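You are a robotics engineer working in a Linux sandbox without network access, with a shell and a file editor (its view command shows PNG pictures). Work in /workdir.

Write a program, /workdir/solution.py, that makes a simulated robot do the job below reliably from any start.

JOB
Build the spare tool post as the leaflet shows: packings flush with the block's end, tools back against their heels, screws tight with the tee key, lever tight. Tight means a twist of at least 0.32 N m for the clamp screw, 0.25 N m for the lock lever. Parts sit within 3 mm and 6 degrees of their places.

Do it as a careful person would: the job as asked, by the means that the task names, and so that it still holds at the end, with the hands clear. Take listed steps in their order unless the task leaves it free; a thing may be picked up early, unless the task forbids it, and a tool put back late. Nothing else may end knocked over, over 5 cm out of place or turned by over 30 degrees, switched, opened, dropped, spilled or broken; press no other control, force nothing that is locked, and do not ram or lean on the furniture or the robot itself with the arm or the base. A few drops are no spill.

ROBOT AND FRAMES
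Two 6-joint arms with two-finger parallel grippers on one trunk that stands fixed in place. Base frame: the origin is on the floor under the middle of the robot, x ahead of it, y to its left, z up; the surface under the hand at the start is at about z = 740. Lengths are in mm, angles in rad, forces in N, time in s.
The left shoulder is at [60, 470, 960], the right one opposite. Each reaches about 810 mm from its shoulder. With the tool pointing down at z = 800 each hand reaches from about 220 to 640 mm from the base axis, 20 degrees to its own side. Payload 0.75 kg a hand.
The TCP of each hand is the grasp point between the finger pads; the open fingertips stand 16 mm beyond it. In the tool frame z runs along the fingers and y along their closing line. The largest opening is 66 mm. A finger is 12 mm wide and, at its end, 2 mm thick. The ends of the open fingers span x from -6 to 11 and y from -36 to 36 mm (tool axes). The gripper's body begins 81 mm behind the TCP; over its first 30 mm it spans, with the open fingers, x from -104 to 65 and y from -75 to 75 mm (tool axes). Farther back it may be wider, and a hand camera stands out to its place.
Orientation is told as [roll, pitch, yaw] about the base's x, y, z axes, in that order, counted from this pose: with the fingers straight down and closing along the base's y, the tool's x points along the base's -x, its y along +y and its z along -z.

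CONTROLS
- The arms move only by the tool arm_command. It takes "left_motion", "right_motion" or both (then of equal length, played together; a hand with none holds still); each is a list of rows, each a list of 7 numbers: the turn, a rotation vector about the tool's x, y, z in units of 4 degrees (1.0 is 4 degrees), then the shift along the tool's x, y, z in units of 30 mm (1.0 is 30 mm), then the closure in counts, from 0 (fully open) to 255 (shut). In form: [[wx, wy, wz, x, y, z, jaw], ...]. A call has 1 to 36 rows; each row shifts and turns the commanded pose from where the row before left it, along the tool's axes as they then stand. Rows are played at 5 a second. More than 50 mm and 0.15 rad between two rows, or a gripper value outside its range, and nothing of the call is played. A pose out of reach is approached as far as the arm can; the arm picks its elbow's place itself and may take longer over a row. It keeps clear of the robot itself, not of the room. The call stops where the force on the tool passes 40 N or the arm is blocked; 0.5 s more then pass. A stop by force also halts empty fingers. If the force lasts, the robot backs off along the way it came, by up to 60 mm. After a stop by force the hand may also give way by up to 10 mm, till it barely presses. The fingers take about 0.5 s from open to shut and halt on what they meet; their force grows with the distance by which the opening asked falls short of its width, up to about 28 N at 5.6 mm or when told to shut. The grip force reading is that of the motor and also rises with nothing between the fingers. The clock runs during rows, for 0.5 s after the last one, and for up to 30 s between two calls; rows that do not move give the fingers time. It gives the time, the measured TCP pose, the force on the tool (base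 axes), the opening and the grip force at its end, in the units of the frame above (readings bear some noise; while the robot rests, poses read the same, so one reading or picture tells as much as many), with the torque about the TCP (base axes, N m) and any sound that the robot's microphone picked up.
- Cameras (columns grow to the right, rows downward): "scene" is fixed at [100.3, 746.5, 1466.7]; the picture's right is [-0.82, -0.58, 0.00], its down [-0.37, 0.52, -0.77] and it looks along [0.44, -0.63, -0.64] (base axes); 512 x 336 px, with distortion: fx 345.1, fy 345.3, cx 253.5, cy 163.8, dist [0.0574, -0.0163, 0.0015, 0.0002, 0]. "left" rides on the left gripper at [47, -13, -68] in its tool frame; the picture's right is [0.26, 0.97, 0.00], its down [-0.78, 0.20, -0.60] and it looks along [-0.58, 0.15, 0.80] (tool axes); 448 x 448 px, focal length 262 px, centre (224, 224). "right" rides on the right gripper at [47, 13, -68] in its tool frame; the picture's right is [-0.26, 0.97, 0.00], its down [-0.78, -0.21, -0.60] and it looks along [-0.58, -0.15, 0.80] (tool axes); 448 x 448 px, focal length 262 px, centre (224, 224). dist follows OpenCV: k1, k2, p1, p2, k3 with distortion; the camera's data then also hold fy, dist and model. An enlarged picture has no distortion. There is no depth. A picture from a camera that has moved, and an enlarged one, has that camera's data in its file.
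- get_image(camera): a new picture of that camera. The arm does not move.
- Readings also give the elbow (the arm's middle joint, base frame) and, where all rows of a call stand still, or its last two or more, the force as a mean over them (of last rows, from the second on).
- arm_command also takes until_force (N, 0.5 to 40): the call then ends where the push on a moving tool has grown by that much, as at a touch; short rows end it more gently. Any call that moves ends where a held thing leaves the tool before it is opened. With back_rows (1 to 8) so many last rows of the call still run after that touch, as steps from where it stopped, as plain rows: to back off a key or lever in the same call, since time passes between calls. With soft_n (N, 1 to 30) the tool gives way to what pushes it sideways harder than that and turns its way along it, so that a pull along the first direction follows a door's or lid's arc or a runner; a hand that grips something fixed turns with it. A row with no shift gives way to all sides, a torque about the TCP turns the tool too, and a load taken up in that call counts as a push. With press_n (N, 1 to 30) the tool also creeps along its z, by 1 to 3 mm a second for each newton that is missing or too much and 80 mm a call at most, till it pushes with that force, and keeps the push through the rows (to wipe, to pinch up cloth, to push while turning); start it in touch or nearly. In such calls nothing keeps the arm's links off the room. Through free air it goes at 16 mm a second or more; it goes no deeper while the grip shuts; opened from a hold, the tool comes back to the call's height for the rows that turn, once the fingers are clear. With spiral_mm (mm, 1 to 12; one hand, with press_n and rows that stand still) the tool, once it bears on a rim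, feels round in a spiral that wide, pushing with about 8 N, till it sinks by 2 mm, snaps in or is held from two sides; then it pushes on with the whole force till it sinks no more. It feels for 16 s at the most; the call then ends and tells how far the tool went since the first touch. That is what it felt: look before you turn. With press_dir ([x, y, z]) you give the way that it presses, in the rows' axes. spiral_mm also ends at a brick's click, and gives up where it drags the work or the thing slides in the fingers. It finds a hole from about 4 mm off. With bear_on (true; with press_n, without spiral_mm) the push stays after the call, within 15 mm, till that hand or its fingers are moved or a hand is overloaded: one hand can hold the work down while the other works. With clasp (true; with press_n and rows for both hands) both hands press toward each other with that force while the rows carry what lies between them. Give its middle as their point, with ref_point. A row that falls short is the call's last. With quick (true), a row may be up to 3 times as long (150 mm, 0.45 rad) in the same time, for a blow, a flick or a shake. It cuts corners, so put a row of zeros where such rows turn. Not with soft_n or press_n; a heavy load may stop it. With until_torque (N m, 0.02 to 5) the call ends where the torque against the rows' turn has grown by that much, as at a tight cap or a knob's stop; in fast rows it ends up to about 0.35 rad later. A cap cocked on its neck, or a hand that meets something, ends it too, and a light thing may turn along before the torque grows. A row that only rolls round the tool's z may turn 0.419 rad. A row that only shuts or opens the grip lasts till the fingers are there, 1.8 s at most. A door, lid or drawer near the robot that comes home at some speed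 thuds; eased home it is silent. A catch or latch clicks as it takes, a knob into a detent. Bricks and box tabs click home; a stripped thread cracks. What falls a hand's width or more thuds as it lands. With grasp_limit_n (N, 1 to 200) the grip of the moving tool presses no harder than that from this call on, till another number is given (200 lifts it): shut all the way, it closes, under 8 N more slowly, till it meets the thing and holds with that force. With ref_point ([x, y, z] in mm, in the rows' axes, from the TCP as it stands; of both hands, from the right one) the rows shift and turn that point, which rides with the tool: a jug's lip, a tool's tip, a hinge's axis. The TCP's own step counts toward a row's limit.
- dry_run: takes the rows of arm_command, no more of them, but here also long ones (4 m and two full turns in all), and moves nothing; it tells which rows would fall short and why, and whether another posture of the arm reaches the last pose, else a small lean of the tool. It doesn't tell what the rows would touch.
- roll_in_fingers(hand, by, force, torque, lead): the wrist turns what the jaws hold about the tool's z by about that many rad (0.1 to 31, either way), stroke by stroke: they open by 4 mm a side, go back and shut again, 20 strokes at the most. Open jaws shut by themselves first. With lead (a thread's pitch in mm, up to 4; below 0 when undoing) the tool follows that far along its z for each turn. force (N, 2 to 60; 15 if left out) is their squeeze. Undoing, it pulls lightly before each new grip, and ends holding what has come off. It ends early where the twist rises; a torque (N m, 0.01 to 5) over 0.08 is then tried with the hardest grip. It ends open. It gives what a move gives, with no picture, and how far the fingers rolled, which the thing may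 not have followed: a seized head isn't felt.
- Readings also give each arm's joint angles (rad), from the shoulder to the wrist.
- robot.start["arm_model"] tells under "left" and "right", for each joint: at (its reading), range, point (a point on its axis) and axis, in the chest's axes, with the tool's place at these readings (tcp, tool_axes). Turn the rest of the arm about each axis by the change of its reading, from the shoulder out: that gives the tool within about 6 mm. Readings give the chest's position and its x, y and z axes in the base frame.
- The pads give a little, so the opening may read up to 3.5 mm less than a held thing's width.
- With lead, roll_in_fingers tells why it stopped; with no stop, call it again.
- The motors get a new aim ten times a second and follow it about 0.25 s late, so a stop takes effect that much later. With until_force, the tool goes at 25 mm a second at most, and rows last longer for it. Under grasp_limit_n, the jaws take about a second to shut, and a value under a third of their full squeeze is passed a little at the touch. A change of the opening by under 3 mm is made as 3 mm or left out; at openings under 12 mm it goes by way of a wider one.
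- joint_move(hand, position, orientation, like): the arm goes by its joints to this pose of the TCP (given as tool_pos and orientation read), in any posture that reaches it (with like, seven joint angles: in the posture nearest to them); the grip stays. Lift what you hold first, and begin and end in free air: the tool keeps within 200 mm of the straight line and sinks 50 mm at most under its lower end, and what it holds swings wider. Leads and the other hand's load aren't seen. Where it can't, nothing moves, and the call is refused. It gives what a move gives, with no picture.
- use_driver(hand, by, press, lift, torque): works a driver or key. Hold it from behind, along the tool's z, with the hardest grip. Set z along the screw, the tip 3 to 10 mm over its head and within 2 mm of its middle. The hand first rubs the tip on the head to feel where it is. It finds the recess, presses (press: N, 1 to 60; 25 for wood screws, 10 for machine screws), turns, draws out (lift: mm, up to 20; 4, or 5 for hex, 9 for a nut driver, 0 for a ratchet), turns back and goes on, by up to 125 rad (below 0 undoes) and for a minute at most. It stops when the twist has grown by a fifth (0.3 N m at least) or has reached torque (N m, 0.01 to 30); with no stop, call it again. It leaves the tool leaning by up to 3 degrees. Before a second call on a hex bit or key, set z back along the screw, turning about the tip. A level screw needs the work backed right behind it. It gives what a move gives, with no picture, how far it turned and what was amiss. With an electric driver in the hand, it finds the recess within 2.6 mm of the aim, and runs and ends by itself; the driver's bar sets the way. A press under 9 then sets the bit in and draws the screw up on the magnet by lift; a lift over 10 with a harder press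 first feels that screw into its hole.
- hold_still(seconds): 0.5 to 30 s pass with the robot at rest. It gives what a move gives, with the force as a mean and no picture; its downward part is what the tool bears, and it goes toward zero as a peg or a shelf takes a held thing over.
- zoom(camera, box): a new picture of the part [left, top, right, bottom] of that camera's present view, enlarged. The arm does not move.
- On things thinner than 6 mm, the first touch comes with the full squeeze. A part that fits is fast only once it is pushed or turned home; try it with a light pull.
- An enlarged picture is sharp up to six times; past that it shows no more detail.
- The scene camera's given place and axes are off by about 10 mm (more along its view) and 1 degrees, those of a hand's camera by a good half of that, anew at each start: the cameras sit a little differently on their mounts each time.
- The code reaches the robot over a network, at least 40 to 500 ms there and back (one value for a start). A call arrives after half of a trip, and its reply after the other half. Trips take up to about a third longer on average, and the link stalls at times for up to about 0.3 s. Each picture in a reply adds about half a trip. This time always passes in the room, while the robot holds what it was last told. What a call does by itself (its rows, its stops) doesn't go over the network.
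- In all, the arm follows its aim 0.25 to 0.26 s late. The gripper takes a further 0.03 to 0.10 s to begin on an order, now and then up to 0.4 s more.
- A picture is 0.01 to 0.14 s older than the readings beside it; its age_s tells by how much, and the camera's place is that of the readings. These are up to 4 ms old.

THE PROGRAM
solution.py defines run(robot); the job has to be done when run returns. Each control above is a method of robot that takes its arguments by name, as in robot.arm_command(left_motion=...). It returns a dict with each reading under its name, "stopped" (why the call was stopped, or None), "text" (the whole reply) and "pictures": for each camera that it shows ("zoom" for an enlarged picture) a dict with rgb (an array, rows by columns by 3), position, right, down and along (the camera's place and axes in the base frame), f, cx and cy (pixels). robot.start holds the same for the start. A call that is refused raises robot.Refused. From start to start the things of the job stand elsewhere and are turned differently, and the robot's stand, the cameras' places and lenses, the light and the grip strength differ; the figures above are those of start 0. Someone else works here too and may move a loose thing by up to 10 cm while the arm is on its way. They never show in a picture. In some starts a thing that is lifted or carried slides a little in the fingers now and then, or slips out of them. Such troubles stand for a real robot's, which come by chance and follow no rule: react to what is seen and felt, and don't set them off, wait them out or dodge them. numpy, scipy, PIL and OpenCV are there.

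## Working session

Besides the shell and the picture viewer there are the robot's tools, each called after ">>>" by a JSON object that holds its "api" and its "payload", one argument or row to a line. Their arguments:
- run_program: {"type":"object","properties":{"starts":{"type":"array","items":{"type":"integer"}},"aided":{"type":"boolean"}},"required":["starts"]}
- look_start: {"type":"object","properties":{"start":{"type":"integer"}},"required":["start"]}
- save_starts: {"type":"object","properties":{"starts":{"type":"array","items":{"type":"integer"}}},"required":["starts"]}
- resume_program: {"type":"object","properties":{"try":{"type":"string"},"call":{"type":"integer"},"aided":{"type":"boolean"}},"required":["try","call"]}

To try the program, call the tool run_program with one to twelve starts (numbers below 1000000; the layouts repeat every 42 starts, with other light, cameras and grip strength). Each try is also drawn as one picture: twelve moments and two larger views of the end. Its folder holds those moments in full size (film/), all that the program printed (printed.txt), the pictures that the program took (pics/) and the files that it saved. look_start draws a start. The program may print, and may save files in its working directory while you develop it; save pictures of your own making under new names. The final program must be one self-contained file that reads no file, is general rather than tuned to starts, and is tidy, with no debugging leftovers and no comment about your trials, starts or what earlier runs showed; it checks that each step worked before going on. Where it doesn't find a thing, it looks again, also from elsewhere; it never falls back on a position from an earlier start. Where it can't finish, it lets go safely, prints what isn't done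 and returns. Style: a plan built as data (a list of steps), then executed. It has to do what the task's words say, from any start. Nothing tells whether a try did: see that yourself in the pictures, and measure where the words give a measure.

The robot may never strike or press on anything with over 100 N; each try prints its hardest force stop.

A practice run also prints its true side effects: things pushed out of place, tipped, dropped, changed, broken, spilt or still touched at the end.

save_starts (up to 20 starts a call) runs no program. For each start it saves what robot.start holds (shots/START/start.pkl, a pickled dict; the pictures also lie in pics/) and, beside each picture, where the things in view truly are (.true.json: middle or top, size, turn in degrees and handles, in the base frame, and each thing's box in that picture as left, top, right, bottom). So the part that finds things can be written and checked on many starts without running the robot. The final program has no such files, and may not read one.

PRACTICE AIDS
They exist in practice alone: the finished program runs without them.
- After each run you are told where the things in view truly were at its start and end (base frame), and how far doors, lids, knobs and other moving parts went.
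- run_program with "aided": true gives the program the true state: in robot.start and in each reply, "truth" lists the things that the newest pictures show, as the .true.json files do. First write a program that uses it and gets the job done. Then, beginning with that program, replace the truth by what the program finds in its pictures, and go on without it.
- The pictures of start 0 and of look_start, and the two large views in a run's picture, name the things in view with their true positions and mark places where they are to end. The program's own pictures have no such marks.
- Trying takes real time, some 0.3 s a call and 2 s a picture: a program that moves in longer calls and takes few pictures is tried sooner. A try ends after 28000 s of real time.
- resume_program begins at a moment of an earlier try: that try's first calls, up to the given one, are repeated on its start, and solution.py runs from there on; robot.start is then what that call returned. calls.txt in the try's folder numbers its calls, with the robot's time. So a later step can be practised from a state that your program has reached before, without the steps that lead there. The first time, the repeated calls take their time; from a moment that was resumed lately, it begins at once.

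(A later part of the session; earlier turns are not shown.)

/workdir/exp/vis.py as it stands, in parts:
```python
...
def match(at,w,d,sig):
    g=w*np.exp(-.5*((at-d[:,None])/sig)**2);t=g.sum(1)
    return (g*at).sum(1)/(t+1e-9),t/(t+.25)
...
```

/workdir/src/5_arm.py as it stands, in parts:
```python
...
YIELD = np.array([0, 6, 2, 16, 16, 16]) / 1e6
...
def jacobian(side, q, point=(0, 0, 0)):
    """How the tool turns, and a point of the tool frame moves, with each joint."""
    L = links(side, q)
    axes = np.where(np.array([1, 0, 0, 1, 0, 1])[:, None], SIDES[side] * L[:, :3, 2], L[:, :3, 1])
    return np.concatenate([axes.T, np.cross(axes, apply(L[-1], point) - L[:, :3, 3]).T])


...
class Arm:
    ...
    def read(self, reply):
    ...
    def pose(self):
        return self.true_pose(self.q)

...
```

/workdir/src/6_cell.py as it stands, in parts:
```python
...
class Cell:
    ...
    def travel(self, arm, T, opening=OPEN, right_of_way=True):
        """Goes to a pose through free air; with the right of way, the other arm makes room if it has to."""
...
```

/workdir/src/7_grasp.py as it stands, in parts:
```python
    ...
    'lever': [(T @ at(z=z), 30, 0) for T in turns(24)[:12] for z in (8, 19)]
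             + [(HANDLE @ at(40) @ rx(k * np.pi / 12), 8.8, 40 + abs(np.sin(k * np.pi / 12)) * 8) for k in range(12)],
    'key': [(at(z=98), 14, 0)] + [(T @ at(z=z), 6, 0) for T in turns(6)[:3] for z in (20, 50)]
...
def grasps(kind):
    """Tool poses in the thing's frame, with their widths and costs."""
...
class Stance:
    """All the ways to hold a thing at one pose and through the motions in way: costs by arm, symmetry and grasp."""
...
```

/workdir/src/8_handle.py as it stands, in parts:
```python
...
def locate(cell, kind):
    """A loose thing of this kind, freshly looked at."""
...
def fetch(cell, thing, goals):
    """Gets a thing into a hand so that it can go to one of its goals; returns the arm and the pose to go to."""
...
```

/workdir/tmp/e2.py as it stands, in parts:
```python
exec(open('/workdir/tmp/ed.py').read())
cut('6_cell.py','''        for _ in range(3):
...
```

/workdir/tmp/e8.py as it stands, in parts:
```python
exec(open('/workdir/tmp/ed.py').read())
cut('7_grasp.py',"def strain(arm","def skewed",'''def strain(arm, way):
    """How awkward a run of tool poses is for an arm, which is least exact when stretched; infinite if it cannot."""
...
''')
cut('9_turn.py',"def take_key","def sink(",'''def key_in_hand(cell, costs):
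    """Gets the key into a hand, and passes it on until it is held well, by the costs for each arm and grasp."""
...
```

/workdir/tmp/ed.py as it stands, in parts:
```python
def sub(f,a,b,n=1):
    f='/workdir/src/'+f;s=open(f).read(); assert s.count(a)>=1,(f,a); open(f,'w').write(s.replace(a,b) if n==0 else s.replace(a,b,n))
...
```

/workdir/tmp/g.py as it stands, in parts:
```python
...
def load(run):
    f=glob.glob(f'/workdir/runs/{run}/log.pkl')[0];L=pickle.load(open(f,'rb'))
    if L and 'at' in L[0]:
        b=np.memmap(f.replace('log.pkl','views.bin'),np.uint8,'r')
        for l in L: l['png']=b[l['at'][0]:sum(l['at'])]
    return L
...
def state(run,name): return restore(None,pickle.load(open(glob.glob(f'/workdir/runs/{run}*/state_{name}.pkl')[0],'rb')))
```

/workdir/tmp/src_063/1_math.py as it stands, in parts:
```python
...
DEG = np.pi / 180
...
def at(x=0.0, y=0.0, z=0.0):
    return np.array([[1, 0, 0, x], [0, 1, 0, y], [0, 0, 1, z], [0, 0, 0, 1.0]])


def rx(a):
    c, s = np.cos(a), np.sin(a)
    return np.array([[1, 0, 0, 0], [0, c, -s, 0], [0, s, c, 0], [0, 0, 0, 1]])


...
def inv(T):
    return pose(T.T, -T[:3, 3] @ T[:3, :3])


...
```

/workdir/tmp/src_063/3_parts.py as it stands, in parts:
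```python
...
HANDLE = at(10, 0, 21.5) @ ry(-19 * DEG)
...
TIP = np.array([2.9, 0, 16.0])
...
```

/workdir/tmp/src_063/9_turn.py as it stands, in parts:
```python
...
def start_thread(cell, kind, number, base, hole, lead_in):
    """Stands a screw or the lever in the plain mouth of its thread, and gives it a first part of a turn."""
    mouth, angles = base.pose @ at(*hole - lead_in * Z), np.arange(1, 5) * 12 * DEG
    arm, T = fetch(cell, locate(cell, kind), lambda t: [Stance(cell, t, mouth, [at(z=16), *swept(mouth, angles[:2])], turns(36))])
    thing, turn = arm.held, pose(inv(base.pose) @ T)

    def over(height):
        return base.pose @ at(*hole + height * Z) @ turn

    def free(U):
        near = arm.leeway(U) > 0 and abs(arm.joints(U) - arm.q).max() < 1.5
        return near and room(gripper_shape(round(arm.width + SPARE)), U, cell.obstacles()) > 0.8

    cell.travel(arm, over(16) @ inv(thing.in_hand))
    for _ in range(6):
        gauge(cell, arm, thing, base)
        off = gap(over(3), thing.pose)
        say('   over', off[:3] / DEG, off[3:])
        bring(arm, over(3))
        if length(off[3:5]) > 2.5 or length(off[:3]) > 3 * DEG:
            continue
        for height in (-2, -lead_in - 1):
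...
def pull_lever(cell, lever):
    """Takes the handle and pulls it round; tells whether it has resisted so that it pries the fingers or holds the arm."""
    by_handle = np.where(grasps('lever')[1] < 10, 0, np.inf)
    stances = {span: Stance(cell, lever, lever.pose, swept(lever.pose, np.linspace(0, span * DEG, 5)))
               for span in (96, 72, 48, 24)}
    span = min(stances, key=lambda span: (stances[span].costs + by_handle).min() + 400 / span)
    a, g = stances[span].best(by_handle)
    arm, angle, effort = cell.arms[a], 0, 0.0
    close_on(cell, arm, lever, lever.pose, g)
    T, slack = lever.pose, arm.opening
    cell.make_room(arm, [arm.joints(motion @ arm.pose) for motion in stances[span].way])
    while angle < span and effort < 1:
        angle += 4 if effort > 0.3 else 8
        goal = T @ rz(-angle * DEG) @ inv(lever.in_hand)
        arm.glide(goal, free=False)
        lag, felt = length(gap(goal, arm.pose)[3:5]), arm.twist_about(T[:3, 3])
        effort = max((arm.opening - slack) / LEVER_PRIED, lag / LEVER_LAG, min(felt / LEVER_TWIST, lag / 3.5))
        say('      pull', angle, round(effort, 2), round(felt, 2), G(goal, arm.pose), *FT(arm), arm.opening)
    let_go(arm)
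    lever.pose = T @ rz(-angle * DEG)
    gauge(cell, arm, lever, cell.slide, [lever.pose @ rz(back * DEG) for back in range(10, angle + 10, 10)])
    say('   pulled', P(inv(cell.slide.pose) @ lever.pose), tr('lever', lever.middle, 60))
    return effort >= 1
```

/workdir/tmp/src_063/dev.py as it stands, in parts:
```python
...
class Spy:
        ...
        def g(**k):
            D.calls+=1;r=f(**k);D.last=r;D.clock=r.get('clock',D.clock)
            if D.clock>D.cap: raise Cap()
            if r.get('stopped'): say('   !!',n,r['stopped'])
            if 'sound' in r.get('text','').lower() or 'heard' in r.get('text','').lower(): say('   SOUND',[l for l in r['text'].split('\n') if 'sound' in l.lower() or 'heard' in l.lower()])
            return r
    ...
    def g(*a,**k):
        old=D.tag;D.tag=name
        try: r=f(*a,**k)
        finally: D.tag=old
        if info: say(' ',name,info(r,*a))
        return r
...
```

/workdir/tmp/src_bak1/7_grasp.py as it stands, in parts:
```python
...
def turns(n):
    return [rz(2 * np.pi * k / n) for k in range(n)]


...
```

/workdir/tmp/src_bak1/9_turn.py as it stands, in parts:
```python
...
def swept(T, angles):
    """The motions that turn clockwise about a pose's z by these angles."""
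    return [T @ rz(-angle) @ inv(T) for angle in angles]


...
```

```bash
cd /workdir && python - <<'E'
exec(open('tmp/ed.py').read())
sub('7_grasp.py',"[(HANDLE @ at(40) @ rx(k * np.pi / 12), 8.8, 40 + abs(np.sin(k * np.pi / 12)) * 8) for k in range(12)],","[(HANDLE @ at(x) @ rx(a), 8.8, 12 + 8 * np.sin(a)) for x in (20, 40) for a in np.arange(12) * 15 * DEG],")
sub('9_turn.py',"    by_handle = np.where(grasps('lever')[1] < 10, 0, np.inf)\n","    by_handle = np.where((grasps('lever')[0] @ at(*TIP))[:, 0, 3] > 38, 0, np.inf)\n")
sub('9_turn.py','''    arm, T = fetch(cell, locate(cell, kind), lambda t: [Stance(cell, t, mouth, [at(z=16), *swept(mouth, angles[:2])], turns(36))])
    thing, turn = arm.held, pose(inv(base.pose) @ T)

''','''
    def by_its_head(part):
        stance = Stance(cell, part, mouth, [at(z=16), *swept(mouth, angles[:2])], turns(36))
        stance.costs[..., stance.widths < 10] = np.inf
        return [stance]

''')
sub('9_turn.py','''    cell.travel(arm, over(16) @ inv(thing.in_hand))''','''    arm, T = fetch(cell, locate(cell, kind), by_its_head)
    thing, turn = arm.held, pose(inv(base.pose) @ T)
    cell.travel(arm, over(16) @ inv(thing.in_hand))''')
E
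python - <<'E'
exec(open('/workdir/tmp/g.py').read())
G,W,C=grasps('lever');x=(G@at(*TIP))[:,0,3]
for c in (12,):
    print(sorted(set(x[(W<10)].round().astype(int))))
print((x>38).sum(), ((W<10)&(x>38)).sum())
E
W=170 ./L 063_start138 539 3000 | grep -v -E "wrench" | cut -c1-150 | awk 'NR<=150' | grep -v -E "^ *[0-9]+ [0-9]+s (look|inspect)" | tail -130
```

```text
[np.int64(23), np.int64(24), np.int64(25), np.int64(26), np.int64(27), np.int64(28), np.int64(29), np.int64(30), np.int64(31), np.int64(32), np.int64(33), np.int64(42), np.int64(43), np.int64(44), np.int64(45), np.int64(46), np.int64(47), np.int64(48), np.int64(49), np.int64(50), np.int64(51), np.int64(52), np.int64(53), np.int64(54)]
821 821
 566 1177s in (rot [1.11 0.99 0.08] mm [-0.14 0.31 -7.17])
 572 1189s started (rot [0.72 -0.22 -35.87] mm [0.52 0.03 -7.42]) ([547.0, 51.0, 852.0], 99.0, 0)
 572 1189s ran 7.08 ([547.0, 51.0, 852.0], 99.0, 0) (89.0, 0, [[-13.4, 22.8], [14.4, -20.8], [3.6, 21.1], [-2.7, -20.0]])
 572 1189s strokes left 25 140 [0.71 0.81 0.99 0.01 0.9 2.76]
 607 1294s ran 2.25 ([546.0, 51.0, 847.0], 71.0, 0) (91.0, 0, [[-13.6, 21.2], [13.6, -22.2], [3.4, 20.9], [-3.4, -20.9]])
 607 1294s strokes left 25 140 [0.71 0.81 1. 0.01 0.88 2.76]
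 625 1339s ran 0.5 ([546.0, 51.0, 845.0], -51.0, 0) (91.0, 0, [[-12.6, 22.2], [13.6, -21.2], [4.4, 20.9], [-2.4, -21.0]])
 625 1339s strokes left 25 140 [0.71 0.81 1. 0.01 0.88 2.76]
 643 1383s ran -0.33 ([548.0, 51.0, 844.0], 162.0, 0) (87.0, 0, [[-13.2, 22.3], [14.1, -21.3], [3.9, 21.2], [-2.9, -21.2]])
 643 1383s ##### run screw 2 down
 656 1410s take screw right skew 0 moved (rot [0.01 0.12 0.53] mm [0.6 1.05 0.83]) opening 12.2 of 13 tilt 14 score 0.53
 662 1429s over [1.01 2.05 0.73] [0.61 0.84 -17.74]
 675 1449s in (rot [-0.47 2.26 -0.82] mm [-0.83 -0.2 -7.6])
 681 1459s started (rot [-0.8 0.41 -36.23] mm [0.01 0.13 -7.2]) ([545.0, 9.0, 852.0], -162.0, 0)
 681 1459s ran 7.3 ([545.0, 9.0, 852.0], -162.0, 0) (87.0, 0, [[-13.1, 21.3], [14.1, -21.3], [3.9, 21.2], [-2.9, -21.2]])
 681 1459s strokes right 35 140 [0.77 0.88 0.92 0.03 0.75 0.35]
 723 1574s ran 2.46 ([546.0, 9.0, 847.0], -126.0, 0) (90.0, 0, [[-13.0, 22.0], [14.0, -21.0], [3.0, 21.0], [-2.0, -21.0]])
 723 1574s strokes right 35 140 [0.77 0.89 0.91 0.03 0.74 0.35]
 744 1622s ran 0.72 ([547.0, 9.0, 845.0], 94.0, 0) (91.0, 0, [[-13.6, 22.2], [13.6, -21.2], [2.4, 21.0], [-3.4, -20.9]])
 744 1622s strokes right 35 60 [0.78 0.89 0.92 0. 0.74 -2.76]
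 775 1697s ran 0.28 ([546.0, 9.0, 844.0], -107.0, 0) (89.0, 0, [[-13.4, 21.8], [13.4, -21.8], [2.6, 21.0], [-2.6, -21.0]])
 775 1697s ##### run screw 3 down
 792 1738s take screw right skew 0 moved (rot [0.64 0.73 -0.13] mm [-0.06 0.3 0.19]) opening 12.2 of 13 tilt 26 score 0.50
 799 1756s set_down [422.5 -10.4 743.8 | 54.7 -77.8 -145.3]
 817 1798s take screw left skew 0 moved (rot [-0.19 0. -0.35] mm [-0.43 0.24 0.28]) opening 12.2 of 13 tilt 38 score 0.56
 822 1815s over [0.6 0.29 -3.29] [1.06 0.27 -15.32]
 830 1826s over [0.26 0.45 0.38] [-0.87 -1.12 0.91]
 837 1836s in (rot [-2.14 1.81 -0.03] mm [-0.62 -0.74 -7.71])
 843 1847s started (rot [-1.15 0.26 -47.57] mm [-0.06 -0.13 -7.78]) ([573.0, 52.0, 852.0], 73.0, 0)
 843 1847s ran 6.73 ([573.0, 52.0, 852.0], 73.0, 0) (91.0, 0, [[-13.6, 21.2], [13.6, -22.2], [2.3, 20.0], [-3.4, -20.9]])
 843 1847s strokes left 30 110 [0.61 0.87 0.89 0.27 0.89 -0.91]
 882 1962s !! arm_command stopped in row 8 (left hand): the held thing left the tool
 890 1977s ran 2.1 ([575.0, 50.0, 847.0], 121.0, 0) (88.0, 0, [[-12.8, 21.6], [14.8, -21.5], [3.3, 21.1], [-2.3, -21.1]])
 890 1977s strokes left 35 40 [0.61 0.83 1.02 0.37 0.74 -2.05]
 923 2047s ran 0.81 ([576.0, 49.0, 845.0], 43.0, 0) (86.0, 0, [[-13.6, 22.1], [14.5, -21.0], [2.5, 21.2], [-2.6, -20.2]])
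 923 2047s strokes left 30 20 [0.62 0.9 0.87 0.27 0.89 -1.78]
 984 2170s ran -0.26 ([575.0, 49.0, 844.0], 147.0, 0) (86.0, 0, [[-13.6, 22.1], [14.5, -21.0], [2.5, 21.2], [-2.6, -20.2]])
 984 2170s ##### run screw 4 down
 996 2199s take screw right skew 0 moved (rot [0.15 -0.12 -0.6] mm [-0.25 0.27 0.43]) opening 12.2 of 13 tilt 16 score 0.55
1002 2215s set_down [439.9 -432.6 743.8 | 54.7 77.8 -64.7]
1014 2243s take screw right skew 0 moved (rot [-0.59 0.33 0.54] mm [-0.5 0.5 0.74]) opening 12.0 of 13 tilt 37 score 0.55
1020 2262s over [-0.9 0.93 -0.3] [-1.08 -1. -16.33]
1034 2284s in (rot [0.4 -0.44 -0.67] mm [0.41 0.55 -6.66])
1039 2292s started (rot [0.24 0.1 -24.04] mm [0.3 0.43 -7.25]) ([573.0, 7.0, 852.0], -129.0, 0)
1039 2292s ran 7.24 ([573.0, 7.0, 852.0], -129.0, 0) (87.0, 0, [[-13.2, 22.3], [14.1, -21.3], [2.9, 21.2], [-2.9, -21.2]])
1039 2292s strokes right 40 40 [0.75 0.91 0.89 0. 0.66 -2.76]
1145 2525s ran 3.65 ([574.0, 8.0, 848.0], -41.0, 0) (88.0, 0, [[-12.8, 21.6], [13.8, -21.5], [3.3, 21.1], [-2.3, -21.1]])
1145 2525s strokes right 40 40 [0.75 0.92 0.88 0. 0.66 -2.76]
1202 2644s ran 1.89 ([574.0, 10.0, 847.0], 175.0, 0) (90.0, 0, [[-13.0, 22.0], [14.0, -21.0], [3.0, 22.0], [-2.0, -20.0]])
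1202 2644s strokes right 45 30 [0.75 0.89 1. -0.01 0.49 -2.75]
1283 2816s ran 0.98 ([575.0, 10.0, 846.0], -89.0, 0) (91.0, 0, [[-13.6, 21.2], [13.6, -21.2], [3.4, 20.9], [-2.4, -21.0]])
1283 2816s strokes right 45 30 [0.75 0.89 1. -0.01 0.48 -2.75]
1346 2944s ran 0.31 ([575.0, 10.0, 845.0], 90.0, 0) (92.0, 0, [[-12.3, 21.4], [14.3, -21.5], [3.7, 20.9], [-2.7, -20.9]])
1346 2944s ##### check slot 1
1350 2955s off tool 0 [0. -0.49 0.73] (92.0, 0, [[-12.3, 21.4], [14.3, -21.5], [3.7, 20.9], [-2.7, -20.9]])
1350 2955s off packing 0 [-0.29 0.67 1.56] (92.0, 0, [[-12.3, 21.4], [14.3, -21.5], [3.7, 20.9], [-2.7, -20.9]])
1350 2955s ##### check slot 2
1353 2958s off tool 1 [0. -0.96 0.17] (92.0, 0, [[-12.3, 21.4], [14.3, -21.5], [3.7, 20.9], [-2.7, -20.9]])
1353 2958s off packing 1 [-0.55 -0.21 1.97] (92.0, 0, [[-12.3, 21.4], [14.3, -21.5], [3.7, 20.9], [-2.7, -20.9]])
1353 2958s ##### look at the socket of screw 1
1356 2966s socket 0.86 12 [-14.2 21.2 57.5 | 0.0 -0.0 11.2] block[560, 31, 823]y92t0 screw[546, 51, 844]y167t0 e key[532, -332, 799]y-105t0
1356 2966s ##### look at the socket of screw 2
1358 2968s socket 0.84 12 [-14.0 -20.9 57.1 | -0.0 0.0 44.8] block[560, 31, 823]y92t0 screw[547, 9, 844]y-105t0 e key[532, -332, 799]y-105t0
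1358 2968s ##### look at the socket of screw 3
1360 2971s socket 0.87 12 [13.9 21.2 57.3 | -0.0 -0.0 -0.0] block[560, 31, 823]y92t0 screw[574, 52, 844]y153t0 e key[532, -332, 799]y-105t0
1360 2971s ##### look at the socket of screw 4
1362 2974s socket 0.77 11 [14.2 -21.1 57.5 | 0.0 -0.0 55.6] block[560, 31, 823]y92t0 screw[575, 10, 845]y90t0 e key[532, -332, 799]y-105t0
1362 2974s ##### tighten screw 1
1362 2974s spans [75. 35.]
1374 3005s take key right skew 0 moved (rot [0.21 0.2 -1.11] mm [1.63 -0.07 0.04]) opening 5.0 of 6.0 tilt 67 score 0.67
1374 3005s pass right [410.0 0.0 840.0 | 0.0 0.0 -120.0] 14.0 [-5.4 0.0 105.8 | 180.0 52.5 180.0]
1396 3064s (rot [-0.06 -0.18 -0.55] mm [3.33 -1.04 14.44]) block[560, 31, 823]y92t0 screw[546, 51, 844]y167t0 e key[548, 50, 927]y133t0
1403 3078s peck [0. 0. 0.] [-0.74 0.24 1.28] (rot [-0.23 -0.52 0.21] mm [2.7 -0.32 -1.6])
1404 3081s peck [0. 0. 0.] [-0.74 0.24 1.28] (rot [0.1 -0.25 0.1] mm [1.14 2.14 -4.91])
1418 3107s ##### tighten screw 2
1418 3107s spans [75. 35.]
1423 3123s (rot [-0.77 -1.21 6.99] mm [5.69 -1.47 12.03]) block[560, 29, 823]y86t0 screw[544, 9, 844]y-111t0 e key[549, 8, 924]y168t2
1430 3136s peck [0. 0. 0.] [0.31 -0.35 3.22] (rot [-0.39 -0.9 -0.39] mm [4.27 -0.72 0.32])
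1431 3140s peck [0. 0. 0.] [0.31 -0.35 3.22] (rot [-0.65 -0.55 -0.02] mm [2.68 -0.92 0.59])
1434 3144s (rot [-0.61 0.89 -0.24] mm [-0.58 -1. 9.99]) block[560, 29, 823]y86t0 screw[544, 9, 844]y-111t0 e key[545, 9, 922]y160t1
1437 3150s peck [1.2 0. 0.] [-0.28 -0.07 2.83] (rot [-0.07 -0.94 -0.14] mm [3.53 -0.61 0.32])
1438 3154s peck [1.2 0. 0.] [-0.28 -0.07 2.83] (rot [-0.41 -0.9 -0.25] mm [3.1 -0.92 0.17])
1441 3158s (rot [0.41 0.67 -0.4] mm [1.63 0.2 11.85]) block[560, 29, 823]y86t0 screw[544, 9, 844]y-111t0 e key[547, 9, 924]y160t1
1445 3166s peck [0.6 1.04 0.] [0.25 -0.08 2.78] (rot [-0.29 -0.77 -0.24] mm [2.53 -0.67 0.48])
1446 3170s peck [0.6 1.04 0.] [0.25 -0.08 2.78] (rot [-0.39 -0.78 0.05] mm [2.61 -1.2 0.51])
1449 3174s (rot [-0.05 0.47 -0.08] mm [-0.8 -0.01 10.44]) block[560, 29, 823]y86t0 screw[544, 9, 844]y-111t0 e key[544, 9, 922]y161t0
1456 3187s peck [-0.6 1.04 0.] [0.88 -0.61 2.69] (rot [-0.07 -0.8 -0.07] mm [3.06 -1.03 0.54])
1457 3190s peck [-0.6 1.04 0.] [0.88 -0.61 2.69] (rot [-0.19 -0.34 0.07] mm [1.73 -1.52 -3.84])
1470 3215s ##### tighten screw 3
1470 3215s spans [75. 35.]
1473 3221s (rot [0.37 -0.09 1.35] mm [0.34 1.56 9.54]) block[560, 29, 823]y85t0 screw[576, 49, 844]y146t0 e key[576, 51, 922]y177t0
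1476 3228s peck [0. 0. 0.] [-0.13 0.17 2.63] (rot [0.02 -0.93 0.09] mm [3.37 -0.53 0.3])
1477 3231s peck [0. 0. 0.] [-0.13 0.17 2.63] (rot [-0.22 -0.74 -0.05] mm [1.62 -2.05 0.33])
1480 3235s (rot [-0.37 0.45 0.14] mm [0.02 -0.46 11.07]) block[560, 29, 823]y86t0 screw[576, 49, 844]y147t0 e key[576, 49, 923]y175t1
1487 3248s peck [1.2 0. 0.] [-0.3 0.78 2.12] (rot [-0.25 -0.83 0.21] mm [3.36 -0.3 0.36])
1488 3252s peck [1.2 0. 0.] [-0.3 0.78 2.12] (rot [-0.22 -0.79 0.05] mm [2.89 -0.64 0.59])
1491 3256s (rot [-0.13 0.1 -0.18] mm [1.3 -1.18 11.34]) block[560, 29, 823]y86t0 screw[576, 49, 844]y147t0 e key[577, 48, 923]y175t0
1498 3269s peck [0.6 1.04 0.] [-0.05 0.07 2.64] (rot [0.08 -1.12 -0.41] mm [3.2 -0.09 0.47])
1499 3272s peck [0.6 1.04 0.] [-0.05 0.07 2.64] (rot [-0.01 -0.86 -0.36] mm [2.72 -0.6 0.36])
1502 3276s (rot [-0.82 0.93 -1.13] mm [-0.82 1.34 4.]) block[560, 29, 823]y86t0 screw[576, 49, 844]y147t0 e key[576, 52, 920]y175t1
1508 3288s peck [-0.6 1.04 0.] [-0.08 0.65 1.76] (rot [0.07 -0.24 -0.24] mm [0.27 0.62 -3.71])
1527 3324s (rot [1.29 1.14 0.71] mm [-4.02 3.64 14.59]) block[560, 29, 823]y86t0 screw[576, 49, 844]y147t0 e key[573, 52, 927]y163t1
1531 3332s peck [0. 0. 0.] [0.36 -0.1 2.27] (rot [0.04 -0.65 -0.27] mm [0.49 -0.54 -1.])
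1532 3336s peck [0. 0. 0.] [0.36 -0.1 2.27] (rot [-0.23 -0.49 -0.29] mm [0.77 -0.65 -1.])
1535 3340s (rot [-0.25 -0.16 -0.44] mm [0.15 0.64 8.59]) block[560, 29, 823]y86t0 screw[576, 49, 844]y147t0 e key[576, 50, 920]y162t1
1540 3349s peck [1.2 0. 0.] [-0.08 -0.13 2.51] (rot [-0.11 -0.82 -0.24] mm [1.9 -0.37 0.31])
1541 3353s peck [1.2 0. 0.] [-0.08 -0.13 2.51] (rot [-0.06 -0.94 -0.33] mm [2.47 -1.5 0.45])
1544 3357s (rot [1.01 0.71 0.67] mm [-0.4 3.27 8.03]) block[560, 29, 823]y86t0 screw[576, 49, 844]y147t0 e key[576, 52, 920]y163t1
1550 3368s peck [0.6 1.04 0.] [0.26 0.3 2.33] (rot [0. -1.08 -0.44] mm [2.67 -0.79 0.08])
1551 3372s peck [0.6 1.04 0.] [0.26 0.3 2.33] (rot [-0.11 -0.42 -0.34] mm [-0.55 -1.7 -1.04])
1554 3375s (rot [-0.19 -0.3 -0.22] mm [0.31 -1.08 10.63]) block[560, 29, 823]y86t0 screw[576, 49, 844]y147t0 e key[576, 49, 923]y162t1
1557 3382s peck [-0.6 1.04 0.] [0.04 -0.37 3.23] (rot [0.08 -0.86 -0.21] mm [2.12 -1.03 0.07])
1558 3385s peck [-0.6 1.04 0.] [0.04 -0.37 3.23] (rot [-0.35 -0.6 -0.25] mm [1.7 -2.52 -0.91])
1561 3389s (rot [0.29 0.82 0.32] mm [-3.06 1.88 9.4]) block[560, 29, 823]y86t0 screw[576, 49, 844]y147t0 e key[573, 51, 922]y162t1
1568 3402s peck [-1.2 0. 0.] [0.94 -1.38 4.31] (rot [0.02 -0.49 -0.5] mm [1.99 -1.08 -1.42])
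1569 3406s peck [-1.2 0. 0.] [0.94 -1.38 4.31] (rot [-0.21 -0.81 -0.16] mm [2.52 -1.58 -1.24])
1572 3409s (rot [0.32 0.51 0.13] mm [-2.31 0.48 9.6]) block[560, 29, 823]y86t0 screw[576, 49, 844]y147t0 e key[574, 49, 922]y162t1
1579 3422s peck [-0.6 -1.04 0.] [-1.26 0.36 2.03] (rot [-0.23 -0.5 -0.09] mm [1.4 -0.96 -1.21])
1580 3426s peck [-0.6 -1.04 0.] [-1.26 0.36 2.03] (rot [-0.33 -0.46 -0.13] mm [1.06 -0.91 -1.11])
1583 3430s (rot [0.32 0.5 -0.38] mm [-2.57 -2.43 9.14]) block[560, 29, 823]y86t0 screw[576, 49, 844]y147t0 e key[574, 47, 921]y162t1
1590 3443s peck [0.6 -1.04 0.] [-0.34 0.35 3.34] (rot [-0.04 -0.55 0.] mm [0.99 -0.41 -1.59])
1591 3446s peck [0.6 -1.04 0.] [-0.34 0.35 3.34] (rot [-0.2 -0.25 -0.3] mm [0.57 -0.16 -1.56])
1594 3450s (rot [-0.13 0.64 1.2] mm [-1.18 -3.09 9.77]) block[560, 29, 823]y86t0 screw[576, 49, 844]y147t0 e key[575, 47, 923]y162t1
1599 3460s peck [1.77 1.02 0.] [0.23 0.28 2.97] (rot [-0.13 -0.5 -0.3] mm [1.62 -1.69 -0.6])
1600 3463s peck [1.77 1.02 0.] [0.23 0.28 2.97] (rot [-0.13 -0.39 -0.3] mm [0.89 -2.07 -0.74])
1603 3467s (rot [-0.68 0.32 -0.36] mm [2.05 1.1 10.43]) block[560, 29, 823]y86t0 screw[576, 49, 844]y147t0 e key[578, 51, 922]y161t0
1610 3480s peck [0. 2.04 0.] [-0.17 0.56 2.79] (rot [-0.39 -0.5 0.14] mm [1.5 -1.42 0.24])
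1611 3484s peck [0. 2.04 0.] [-0.17 0.56 2.79] (rot [-0.26 -0.3 -0.25] mm [-0.63 -2.5 -1.41])
1614 3488s (rot [-0.22 -0.24 -0.38] mm [0.77 2.53 11.3]) block[560, 29, 823]y86t0 screw[576, 49, 844]y147t0 e key[576, 52, 924]y161t0
1621 3501s peck [-1.77 1.02 0.] [-0.05 -0.53 2.58] (rot [-0.02 -0.56 -0.32] mm [1.08 -1.04 -0.17])
```

```bash
cd /workdir && cat > tmp/pk.py <<'E'
exec(open('/workdir/tmp/g.py').read())
import re,os
rows=[]
for d in sorted(glob.glob('runs/06[1-3]_*')):
    if not os.path.exists(d+'/state_20.pkl'): continue
    M={m['call']:m for m in pickle.load(open(d+'/moves.pkl','rb'))};c=state(os.path.basename(d),20);arm=next((a for a in c.arms if a.held),None)
    if not arm: continue
    tip=arm.held.in_hand[:3,3];prev=None
    for l in open(d+'/log.txt'):
        m=re.match(r'\s*(\d+)\s+\d+s\s+peck (\[.*?\]) (\[.*?\]) \(rot (\[.*?\]) mm (\[.*?\])',l)
        if 'put the key back' in l: break
        if m:
            v=[np.fromstring(x[1:-1],sep=' ') for x in m.groups()[1:]];n=int(m[1])
            if prev!=n-1 and n in M:
                J=jacobian(arm.side,M[n]['q'],tip);s=J@(YIELD*J[5]);s=s/s[5]
                dq=M[n]['q']-M[n]['path'][-1];e=J@dq
                rows.append((d[5:],n,e,s*e[5],v[1],v[3],dq))
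            prev=n
for d,n,e,p,h,r,dq in rows[::2]:
    print(d,n,'seen',e[3:],e[:2]/DEG,'pred',p[3:5],p[:2]/DEG,'hover',h,'end',r,(dq*1000).round())
B=[r for r in rows if r[2][5]>5];print(len(rows),len(B),np.sqrt(np.mean([r[2][3:5]**2 for r in B])),np.sqrt(np.mean([(r[2]-r[3])[3:5]**2 for r in B])))
E
python tmp/pk.py | cut -c1-230
```

```text
061_start42 1327 seen [-0.65  0.09  1.47] [-0.25 -0.16] pred [ 0.3  -0.44] [-0.12 -0.12] hover [ 0.36 -0.7   3.63] end [-0.69  0.06 -5.63] [ -2.  -7.   9.   4. -10.  -6.]
061_start42 1373 seen [-0.76  2.62  1.7 ] [-0.28 -0.55] pred [ 0.44 -0.27] [-0.1  -0.15] hover [-3.05  3.93 -4.54] end [-0.5   2.56 -5.08] [  0. -23.  42. -19. -18.  27.]
061_start42 1424 seen [-2.09  0.7   5.95] [-0.36 -0.08] pred [ 1.34 -1.29] [-0.47 -0.47] hover [-4.16  2.76 -0.45] end [-2.2   0.56 -0.97] [ -2. -16.  13.  13.   3. -13.]
061_start42 1450 seen [-4.31 -0.05  0.72] [-0.01  0.41] pred [ 0.17 -0.16] [-0.06 -0.06] hover [-4.84  1.9  -5.13] end [-4.44 -0.1  -6.33] [  1.  -8.  11.  10.   7. -10.]
061_start42 1486 seen [-0.9  -1.49  6.67] [-0.55 -0.59] pred [ 1.51 -1.12] [-0.49 -0.48] hover [-0.85  0.58 -0.4 ] end [-0.94 -1.72 -0.33] [ -1. -12.   7.  22.   2. -28.]
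061_start42 1507 seen [-1.08  1.18  1.81] [-0.2 -0.2] pred [ 0.42 -0.29] [-0.13 -0.13] hover [-0.83 -0.65  0.28] end [-1.15  1.04 -5.17] [ -4.  -8.  12.  22.   3. -29.]
061_start53 1073 seen [0.03 0.11 2.23] [ 0.11 -0.22] pred [0.53 0.69] [ 0.23 -0.14] hover [-0.37 -0.21  2.15] end [ 0.05  0.14 -4.77] [ 0. -4.  1.  0.  0. -3.]
061_start53 1125 seen [-0.76  0.92  4.2 ] [0.23 0.13] pred [0.34 1.28] [ 0.41 -0.19] hover [-0.79  0.33  3.64] end [-0.72  0.96 -2.83] [ 0. -1. -9.  2.  8.  6.]
061_start53 1170 seen [0.57 2.17 1.78] [ 0.25 -0.13] pred [0.47 0.6 ] [ 0.19 -0.14] hover [-0.54 -0.25  3.16] end [ 0.58  2.2  -5.23] [ 1.  2. -6.  1.  0.  0.]
061_start54 1420 seen [ 1.7  -2.69  7.36] [-0.82 -0.68] pred [ 2.   -1.76] [-0.62 -0.66] hover [ 0.97 -0.44  2.54] end [ 1.74 -2.76  0.33] [  1.  -8.   0.   1. -10.   2.]
061_start54 1442 seen [0.65 0.1  1.92] [-0.12 -0.11] pred [ 0.53 -0.47] [-0.16 -0.17] hover [-0.88 -0.26  2.42] end [ 0.62  0.07 -5.1 ] [ -2.  -2.  -1.  12.   1. -14.]
061_start54 1487 seen [1.1  0.82 1.93] [-0.16 -0.07] pred [ 0.46 -0.38] [-0.14 -0.14] hover [ 0.25 -0.4   3.72] end [ 1.11  0.8  -5.07] [-3. -3.  0.  2.  0. -1.]
063_start128 1033 seen [-0.14  0.17  1.58] [ 0.04 -0.07] pred [ 0.44 -0.53] [-0.14 -0.15] hover [-0.5  -0.09  2.04] end [-0.1   0.18 -5.4 ] [ 1. -3. -2.  1.  5. -1.]
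063_start128 1083 seen [ 3.52 -1.11  6.5 ] [-0.16 -0.86] pred [ 2.09 -1.36] [-0.45 -0.64] hover [ 0.04 -0.01  3.08] end [ 3.51 -1.23 -0.4 ] [ -0.  -7.  -4. -10.  -3.  -4.]
063_start131 965 seen [ 0.64 -0.4   2.57] [0.09 0.01] pred [0.73 0.59] [ 0.22 -0.2 ] hover [-0.13 -0.07  3.13] end [ 0.65 -0.36 -4.38] [-1. -4. -2. -8.  2. 11.]
063_start131 1018 seen [ 1.51 -0.08  5.05] [ 0.25 -0.17] pred [1.37 1.21] [ 0.43 -0.42] hover [-0.36 -0.35  2.5 ] end [ 1.53 -0.06 -1.88] [-1. -5. -5. -5.  4.  8.]
063_start134 1039 seen [ 3.06 -1.91  5.22] [-0.32 -0.67] pred [ 1.54 -1.84] [-0.51 -0.51] hover [-0.02 -0.33  2.01] end [ 3.12 -1.93 -1.9 ] [-1. -4. -6. -2. -4. -7.]
063_start134 1086 seen [1.16 0.24 0.97] [ 0.02 -0.37] pred [ 0.3  -0.27] [-0.08 -0.09] hover [-0.23  0.08  2.62] end [ 1.22  0.29 -6.04] [ 1. -2.  2. -9. -2.  7.]
063_start134 1114 seen [ 5.   -1.62  6.55] [-0.26 -0.91] pred [ 1.82 -1.73] [-0.54 -0.59] hover [ 0.03 -0.12  1.78] end [ 5.07 -1.64 -0.6 ] [ -2.  -3. -10.  -7.  -3.  -7.]
063_start134 1131 seen [0.4  0.55 1.55] [ 0.21 -0.23] pred [ 0.43 -0.42] [-0.13 -0.14] hover [0.24 0.32 3.16] end [ 0.39  0.56 -5.46] [ 1. -2. -1. -5.  4. -0.]
063_start136 1080 seen [1.4  1.52 4.73] [ 0.38 -0.4 ] pred [1.23 1.28] [ 0.45 -0.35] hover [ 0.03 -0.07  3.46] end [ 1.38  1.47 -2.16] [-1. -4. -5.  4.  0. -7.]
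063_start136 1102 seen [1.4  1.64 6.01] [ 0.7  -0.35] pred [1.55 1.53] [ 0.56 -0.43] hover [ 0.18 -0.16  3.19] end [ 1.43  1.51 -0.88] [-1. -8.  0.  9. -5. -6.]
063_start136 1124 seen [2.55 1.75 6.48] [ 0.85 -0.45] pred [1.68 1.6 ] [ 0.59 -0.46] hover [ 0.33 -0.37  3.25] end [ 2.58  1.58 -0.44] [-2. -8.  0. 12. -8. -9.]
063_start136 1151 seen [-0.74 -0.01  1.1 ] [-0.07  0.04] pred [0.29 0.26] [ 0.1  -0.08] hover [0.22 0.17 3.46] end [-0.8   0.11 -5.83] [  3.  -3.   1. -12.  -2.  16.]
063_start136 1203 seen [0.26 0.7  1.14] [ 0.3  -0.26] pred [0.23 0.29] [ 0.1  -0.07] hover [0.86 0.53 3.75] end [ 0.29  0.59 -5.86] [ -0.  -3.   4.   9.  -3. -12.]
063_start138 1430 seen [ 4.24 -0.68  7.33] [-0.39 -0.9 ] pred [ 1.48 -1.69] [-0.51 -0.58] hover [ 0.31 -0.35  3.22] end [ 4.27 -0.72  0.32] [ -4.  -7.  -2.  -7. -10.  -4.]
063_start138 1445 seen [ 2.49 -0.65  7.5 ] [-0.29 -0.77] pred [ 1.47 -1.65] [-0.49 -0.58] hover [ 0.25 -0.08  2.78] end [ 2.53 -0.67  0.48] [-1. -9. -1. -8. -4. -1.]
063_start138 1476 seen [ 3.33 -0.51  7.32] [ 0.02 -0.93] pred [ 1.7  -1.17] [-0.38 -0.62] hover [-0.13  0.17  2.63] end [ 3.37 -0.53  0.3 ] [  1.  -2. -11. -12.   7.   1.]
063_start138 1498 seen [ 3.14 -0.1   7.5 ] [ 0.08 -1.11] pred [ 1.73 -1.19] [-0.38 -0.63] hover [-0.05  0.07  2.64] end [ 3.2  -0.09  0.47] [  0.  -9.   3. -19.  -5.   4.]
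063_start138 1531 seen [ 0.44 -0.55  6.04] [ 0.04 -0.65] pred [ 1.18 -1.22] [-0.35 -0.48] hover [ 0.36 -0.1   2.27] end [ 0.49 -0.54 -1.  ] [  2.  -9.   2. -10.   0.   1.]
063_start138 1550 seen [ 2.56 -0.84  7.17] [ 0.   -1.07] pred [ 1.37 -1.4 ] [-0.4  -0.56] hover [0.26 0.3  2.33] end [ 2.67 -0.79  0.08] [  1.  -8.   1. -22.  -5.   8.]
063_start138 1568 seen [ 2.02 -1.16  5.71] [ 0.01 -0.51] pred [ 1.09 -1.11] [-0.32 -0.45] hover [ 0.94 -1.38  4.31] end [ 1.99 -1.08 -1.42] [ -1.  -5.  -7.   6.  -4. -18.]
063_start138 1590 seen [ 0.97 -0.4   5.48] [-0.04 -0.54] pred [ 1.03 -0.99] [-0.29 -0.42] hover [-0.34  0.35  3.34] end [ 0.99 -0.41 -1.59] [ 2. -6. -2. -7.  4.  1.]
063_start138 1610 seen [ 1.49 -1.37  7.36] [-0.39 -0.5 ] pred [ 1.36 -1.26] [-0.38 -0.57] hover [-0.17  0.56  2.79] end [ 1.5  -1.42  0.24] [ 1. -7. -7.  2.  5. -2.]
063_start138 1628 seen [0.81 0.06 5.91] [-0.08 -0.49] pred [ 1.12 -0.96] [-0.3  -0.45] hover [-0.29 -0.27  2.48] end [ 0.82  0.01 -1.17] [ 2. -8. -1. -3.  7.  0.]
063_start138 1661 seen [ 1.03 -1.55  5.32] [-0.49 -0.29] pred [ 1.19 -0.63] [-0.31 -0.39] hover [ 0.44 -0.19  2.84] end [ 1.05 -1.57 -1.79] [-1. -5. -4.  8.  3. -4.]
063_start138 1697 seen [ 1.15 -0.95  7.48] [-0.29 -0.57] pred [ 1.42 -1.47] [-0.42 -0.59] hover [-0.24 -0.04  3.26] end [ 1.18 -0.95  0.4 ] [  0. -10.  -1.  -2.  -0.  -3.]
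063_start138 1723 seen [ 2.98 -0.69  7.5 ] [-0.12 -0.89] pred [ 1.44 -1.45] [-0.42 -0.59] hover [0.58 0.22 2.68] end [ 3.03 -0.71  0.41] [  1.  -6.  -6. -13.   3.   5.]
063_start138 1746 seen [2.49 0.11 7.11] [ 0.12 -0.77] pred [ 1.36 -1.32] [-0.39 -0.56] hover [1.02 0.55 3.03] end [2.51 0.13 0.  ] [-1. -7. -4. -6.  1. -8.]
063_start138 1761 seen [ 1.8  -1.25  6.05] [-0.06 -0.73] pred [ 1.15 -1.11] [-0.33 -0.47] hover [-0.1   0.07  2.03] end [ 1.85 -1.19 -1.06] [ -0.  -7.  -1. -10.  -5.  -1.]
063_start138 1788 seen [-0.52 -0.3   2.45] [-0.3   0.03] pred [ 0.46 -0.48] [-0.18 -0.16] hover [-0.28  0.21  2.19] end [-0.52 -0.31 -4.57] [-1. -4.  2.  6.  3. -2.]
063_start138 1818 seen [ 1.9  -0.35  7.57] [-0.29 -0.54] pred [ 1.54 -1.83] [-0.51 -0.63] hover [-0.63 -0.02  2.35] end [ 1.93 -0.38  0.56] [-1. -9. -4.  1.  2. -5.]
063_start138 1840 seen [ 1.81 -0.48  7.41] [-0.3  -0.79] pred [ 1.43 -1.74] [-0.48 -0.6 ] hover [0.47 0.27 2.66] end [ 1.88 -0.49  0.38] [ -1. -12.   4.  -9.  -7.   1.]
063_start138 1867 seen [ 2.15 -0.13  8.89] [-0.39 -0.69] pred [ 1.91 -1.52] [-0.5  -0.71] hover [-0.29 -0.26  2.32] end [ 2.19 -0.17  1.9 ] [ -1. -11.  -1.  -6.   1.   1.]
063_start138 1913 seen [ 0.17 -1.33  3.63] [-0.27 -0.08] pred [ 0.81 -0.67] [-0.21 -0.29] hover [-0.41 -0.32  3.28] end [ 0.14 -1.34 -3.39] [-0. -4. -4.  6. -1. -7.]
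90 53 1.9150869123270484 1.1221948545579303
```

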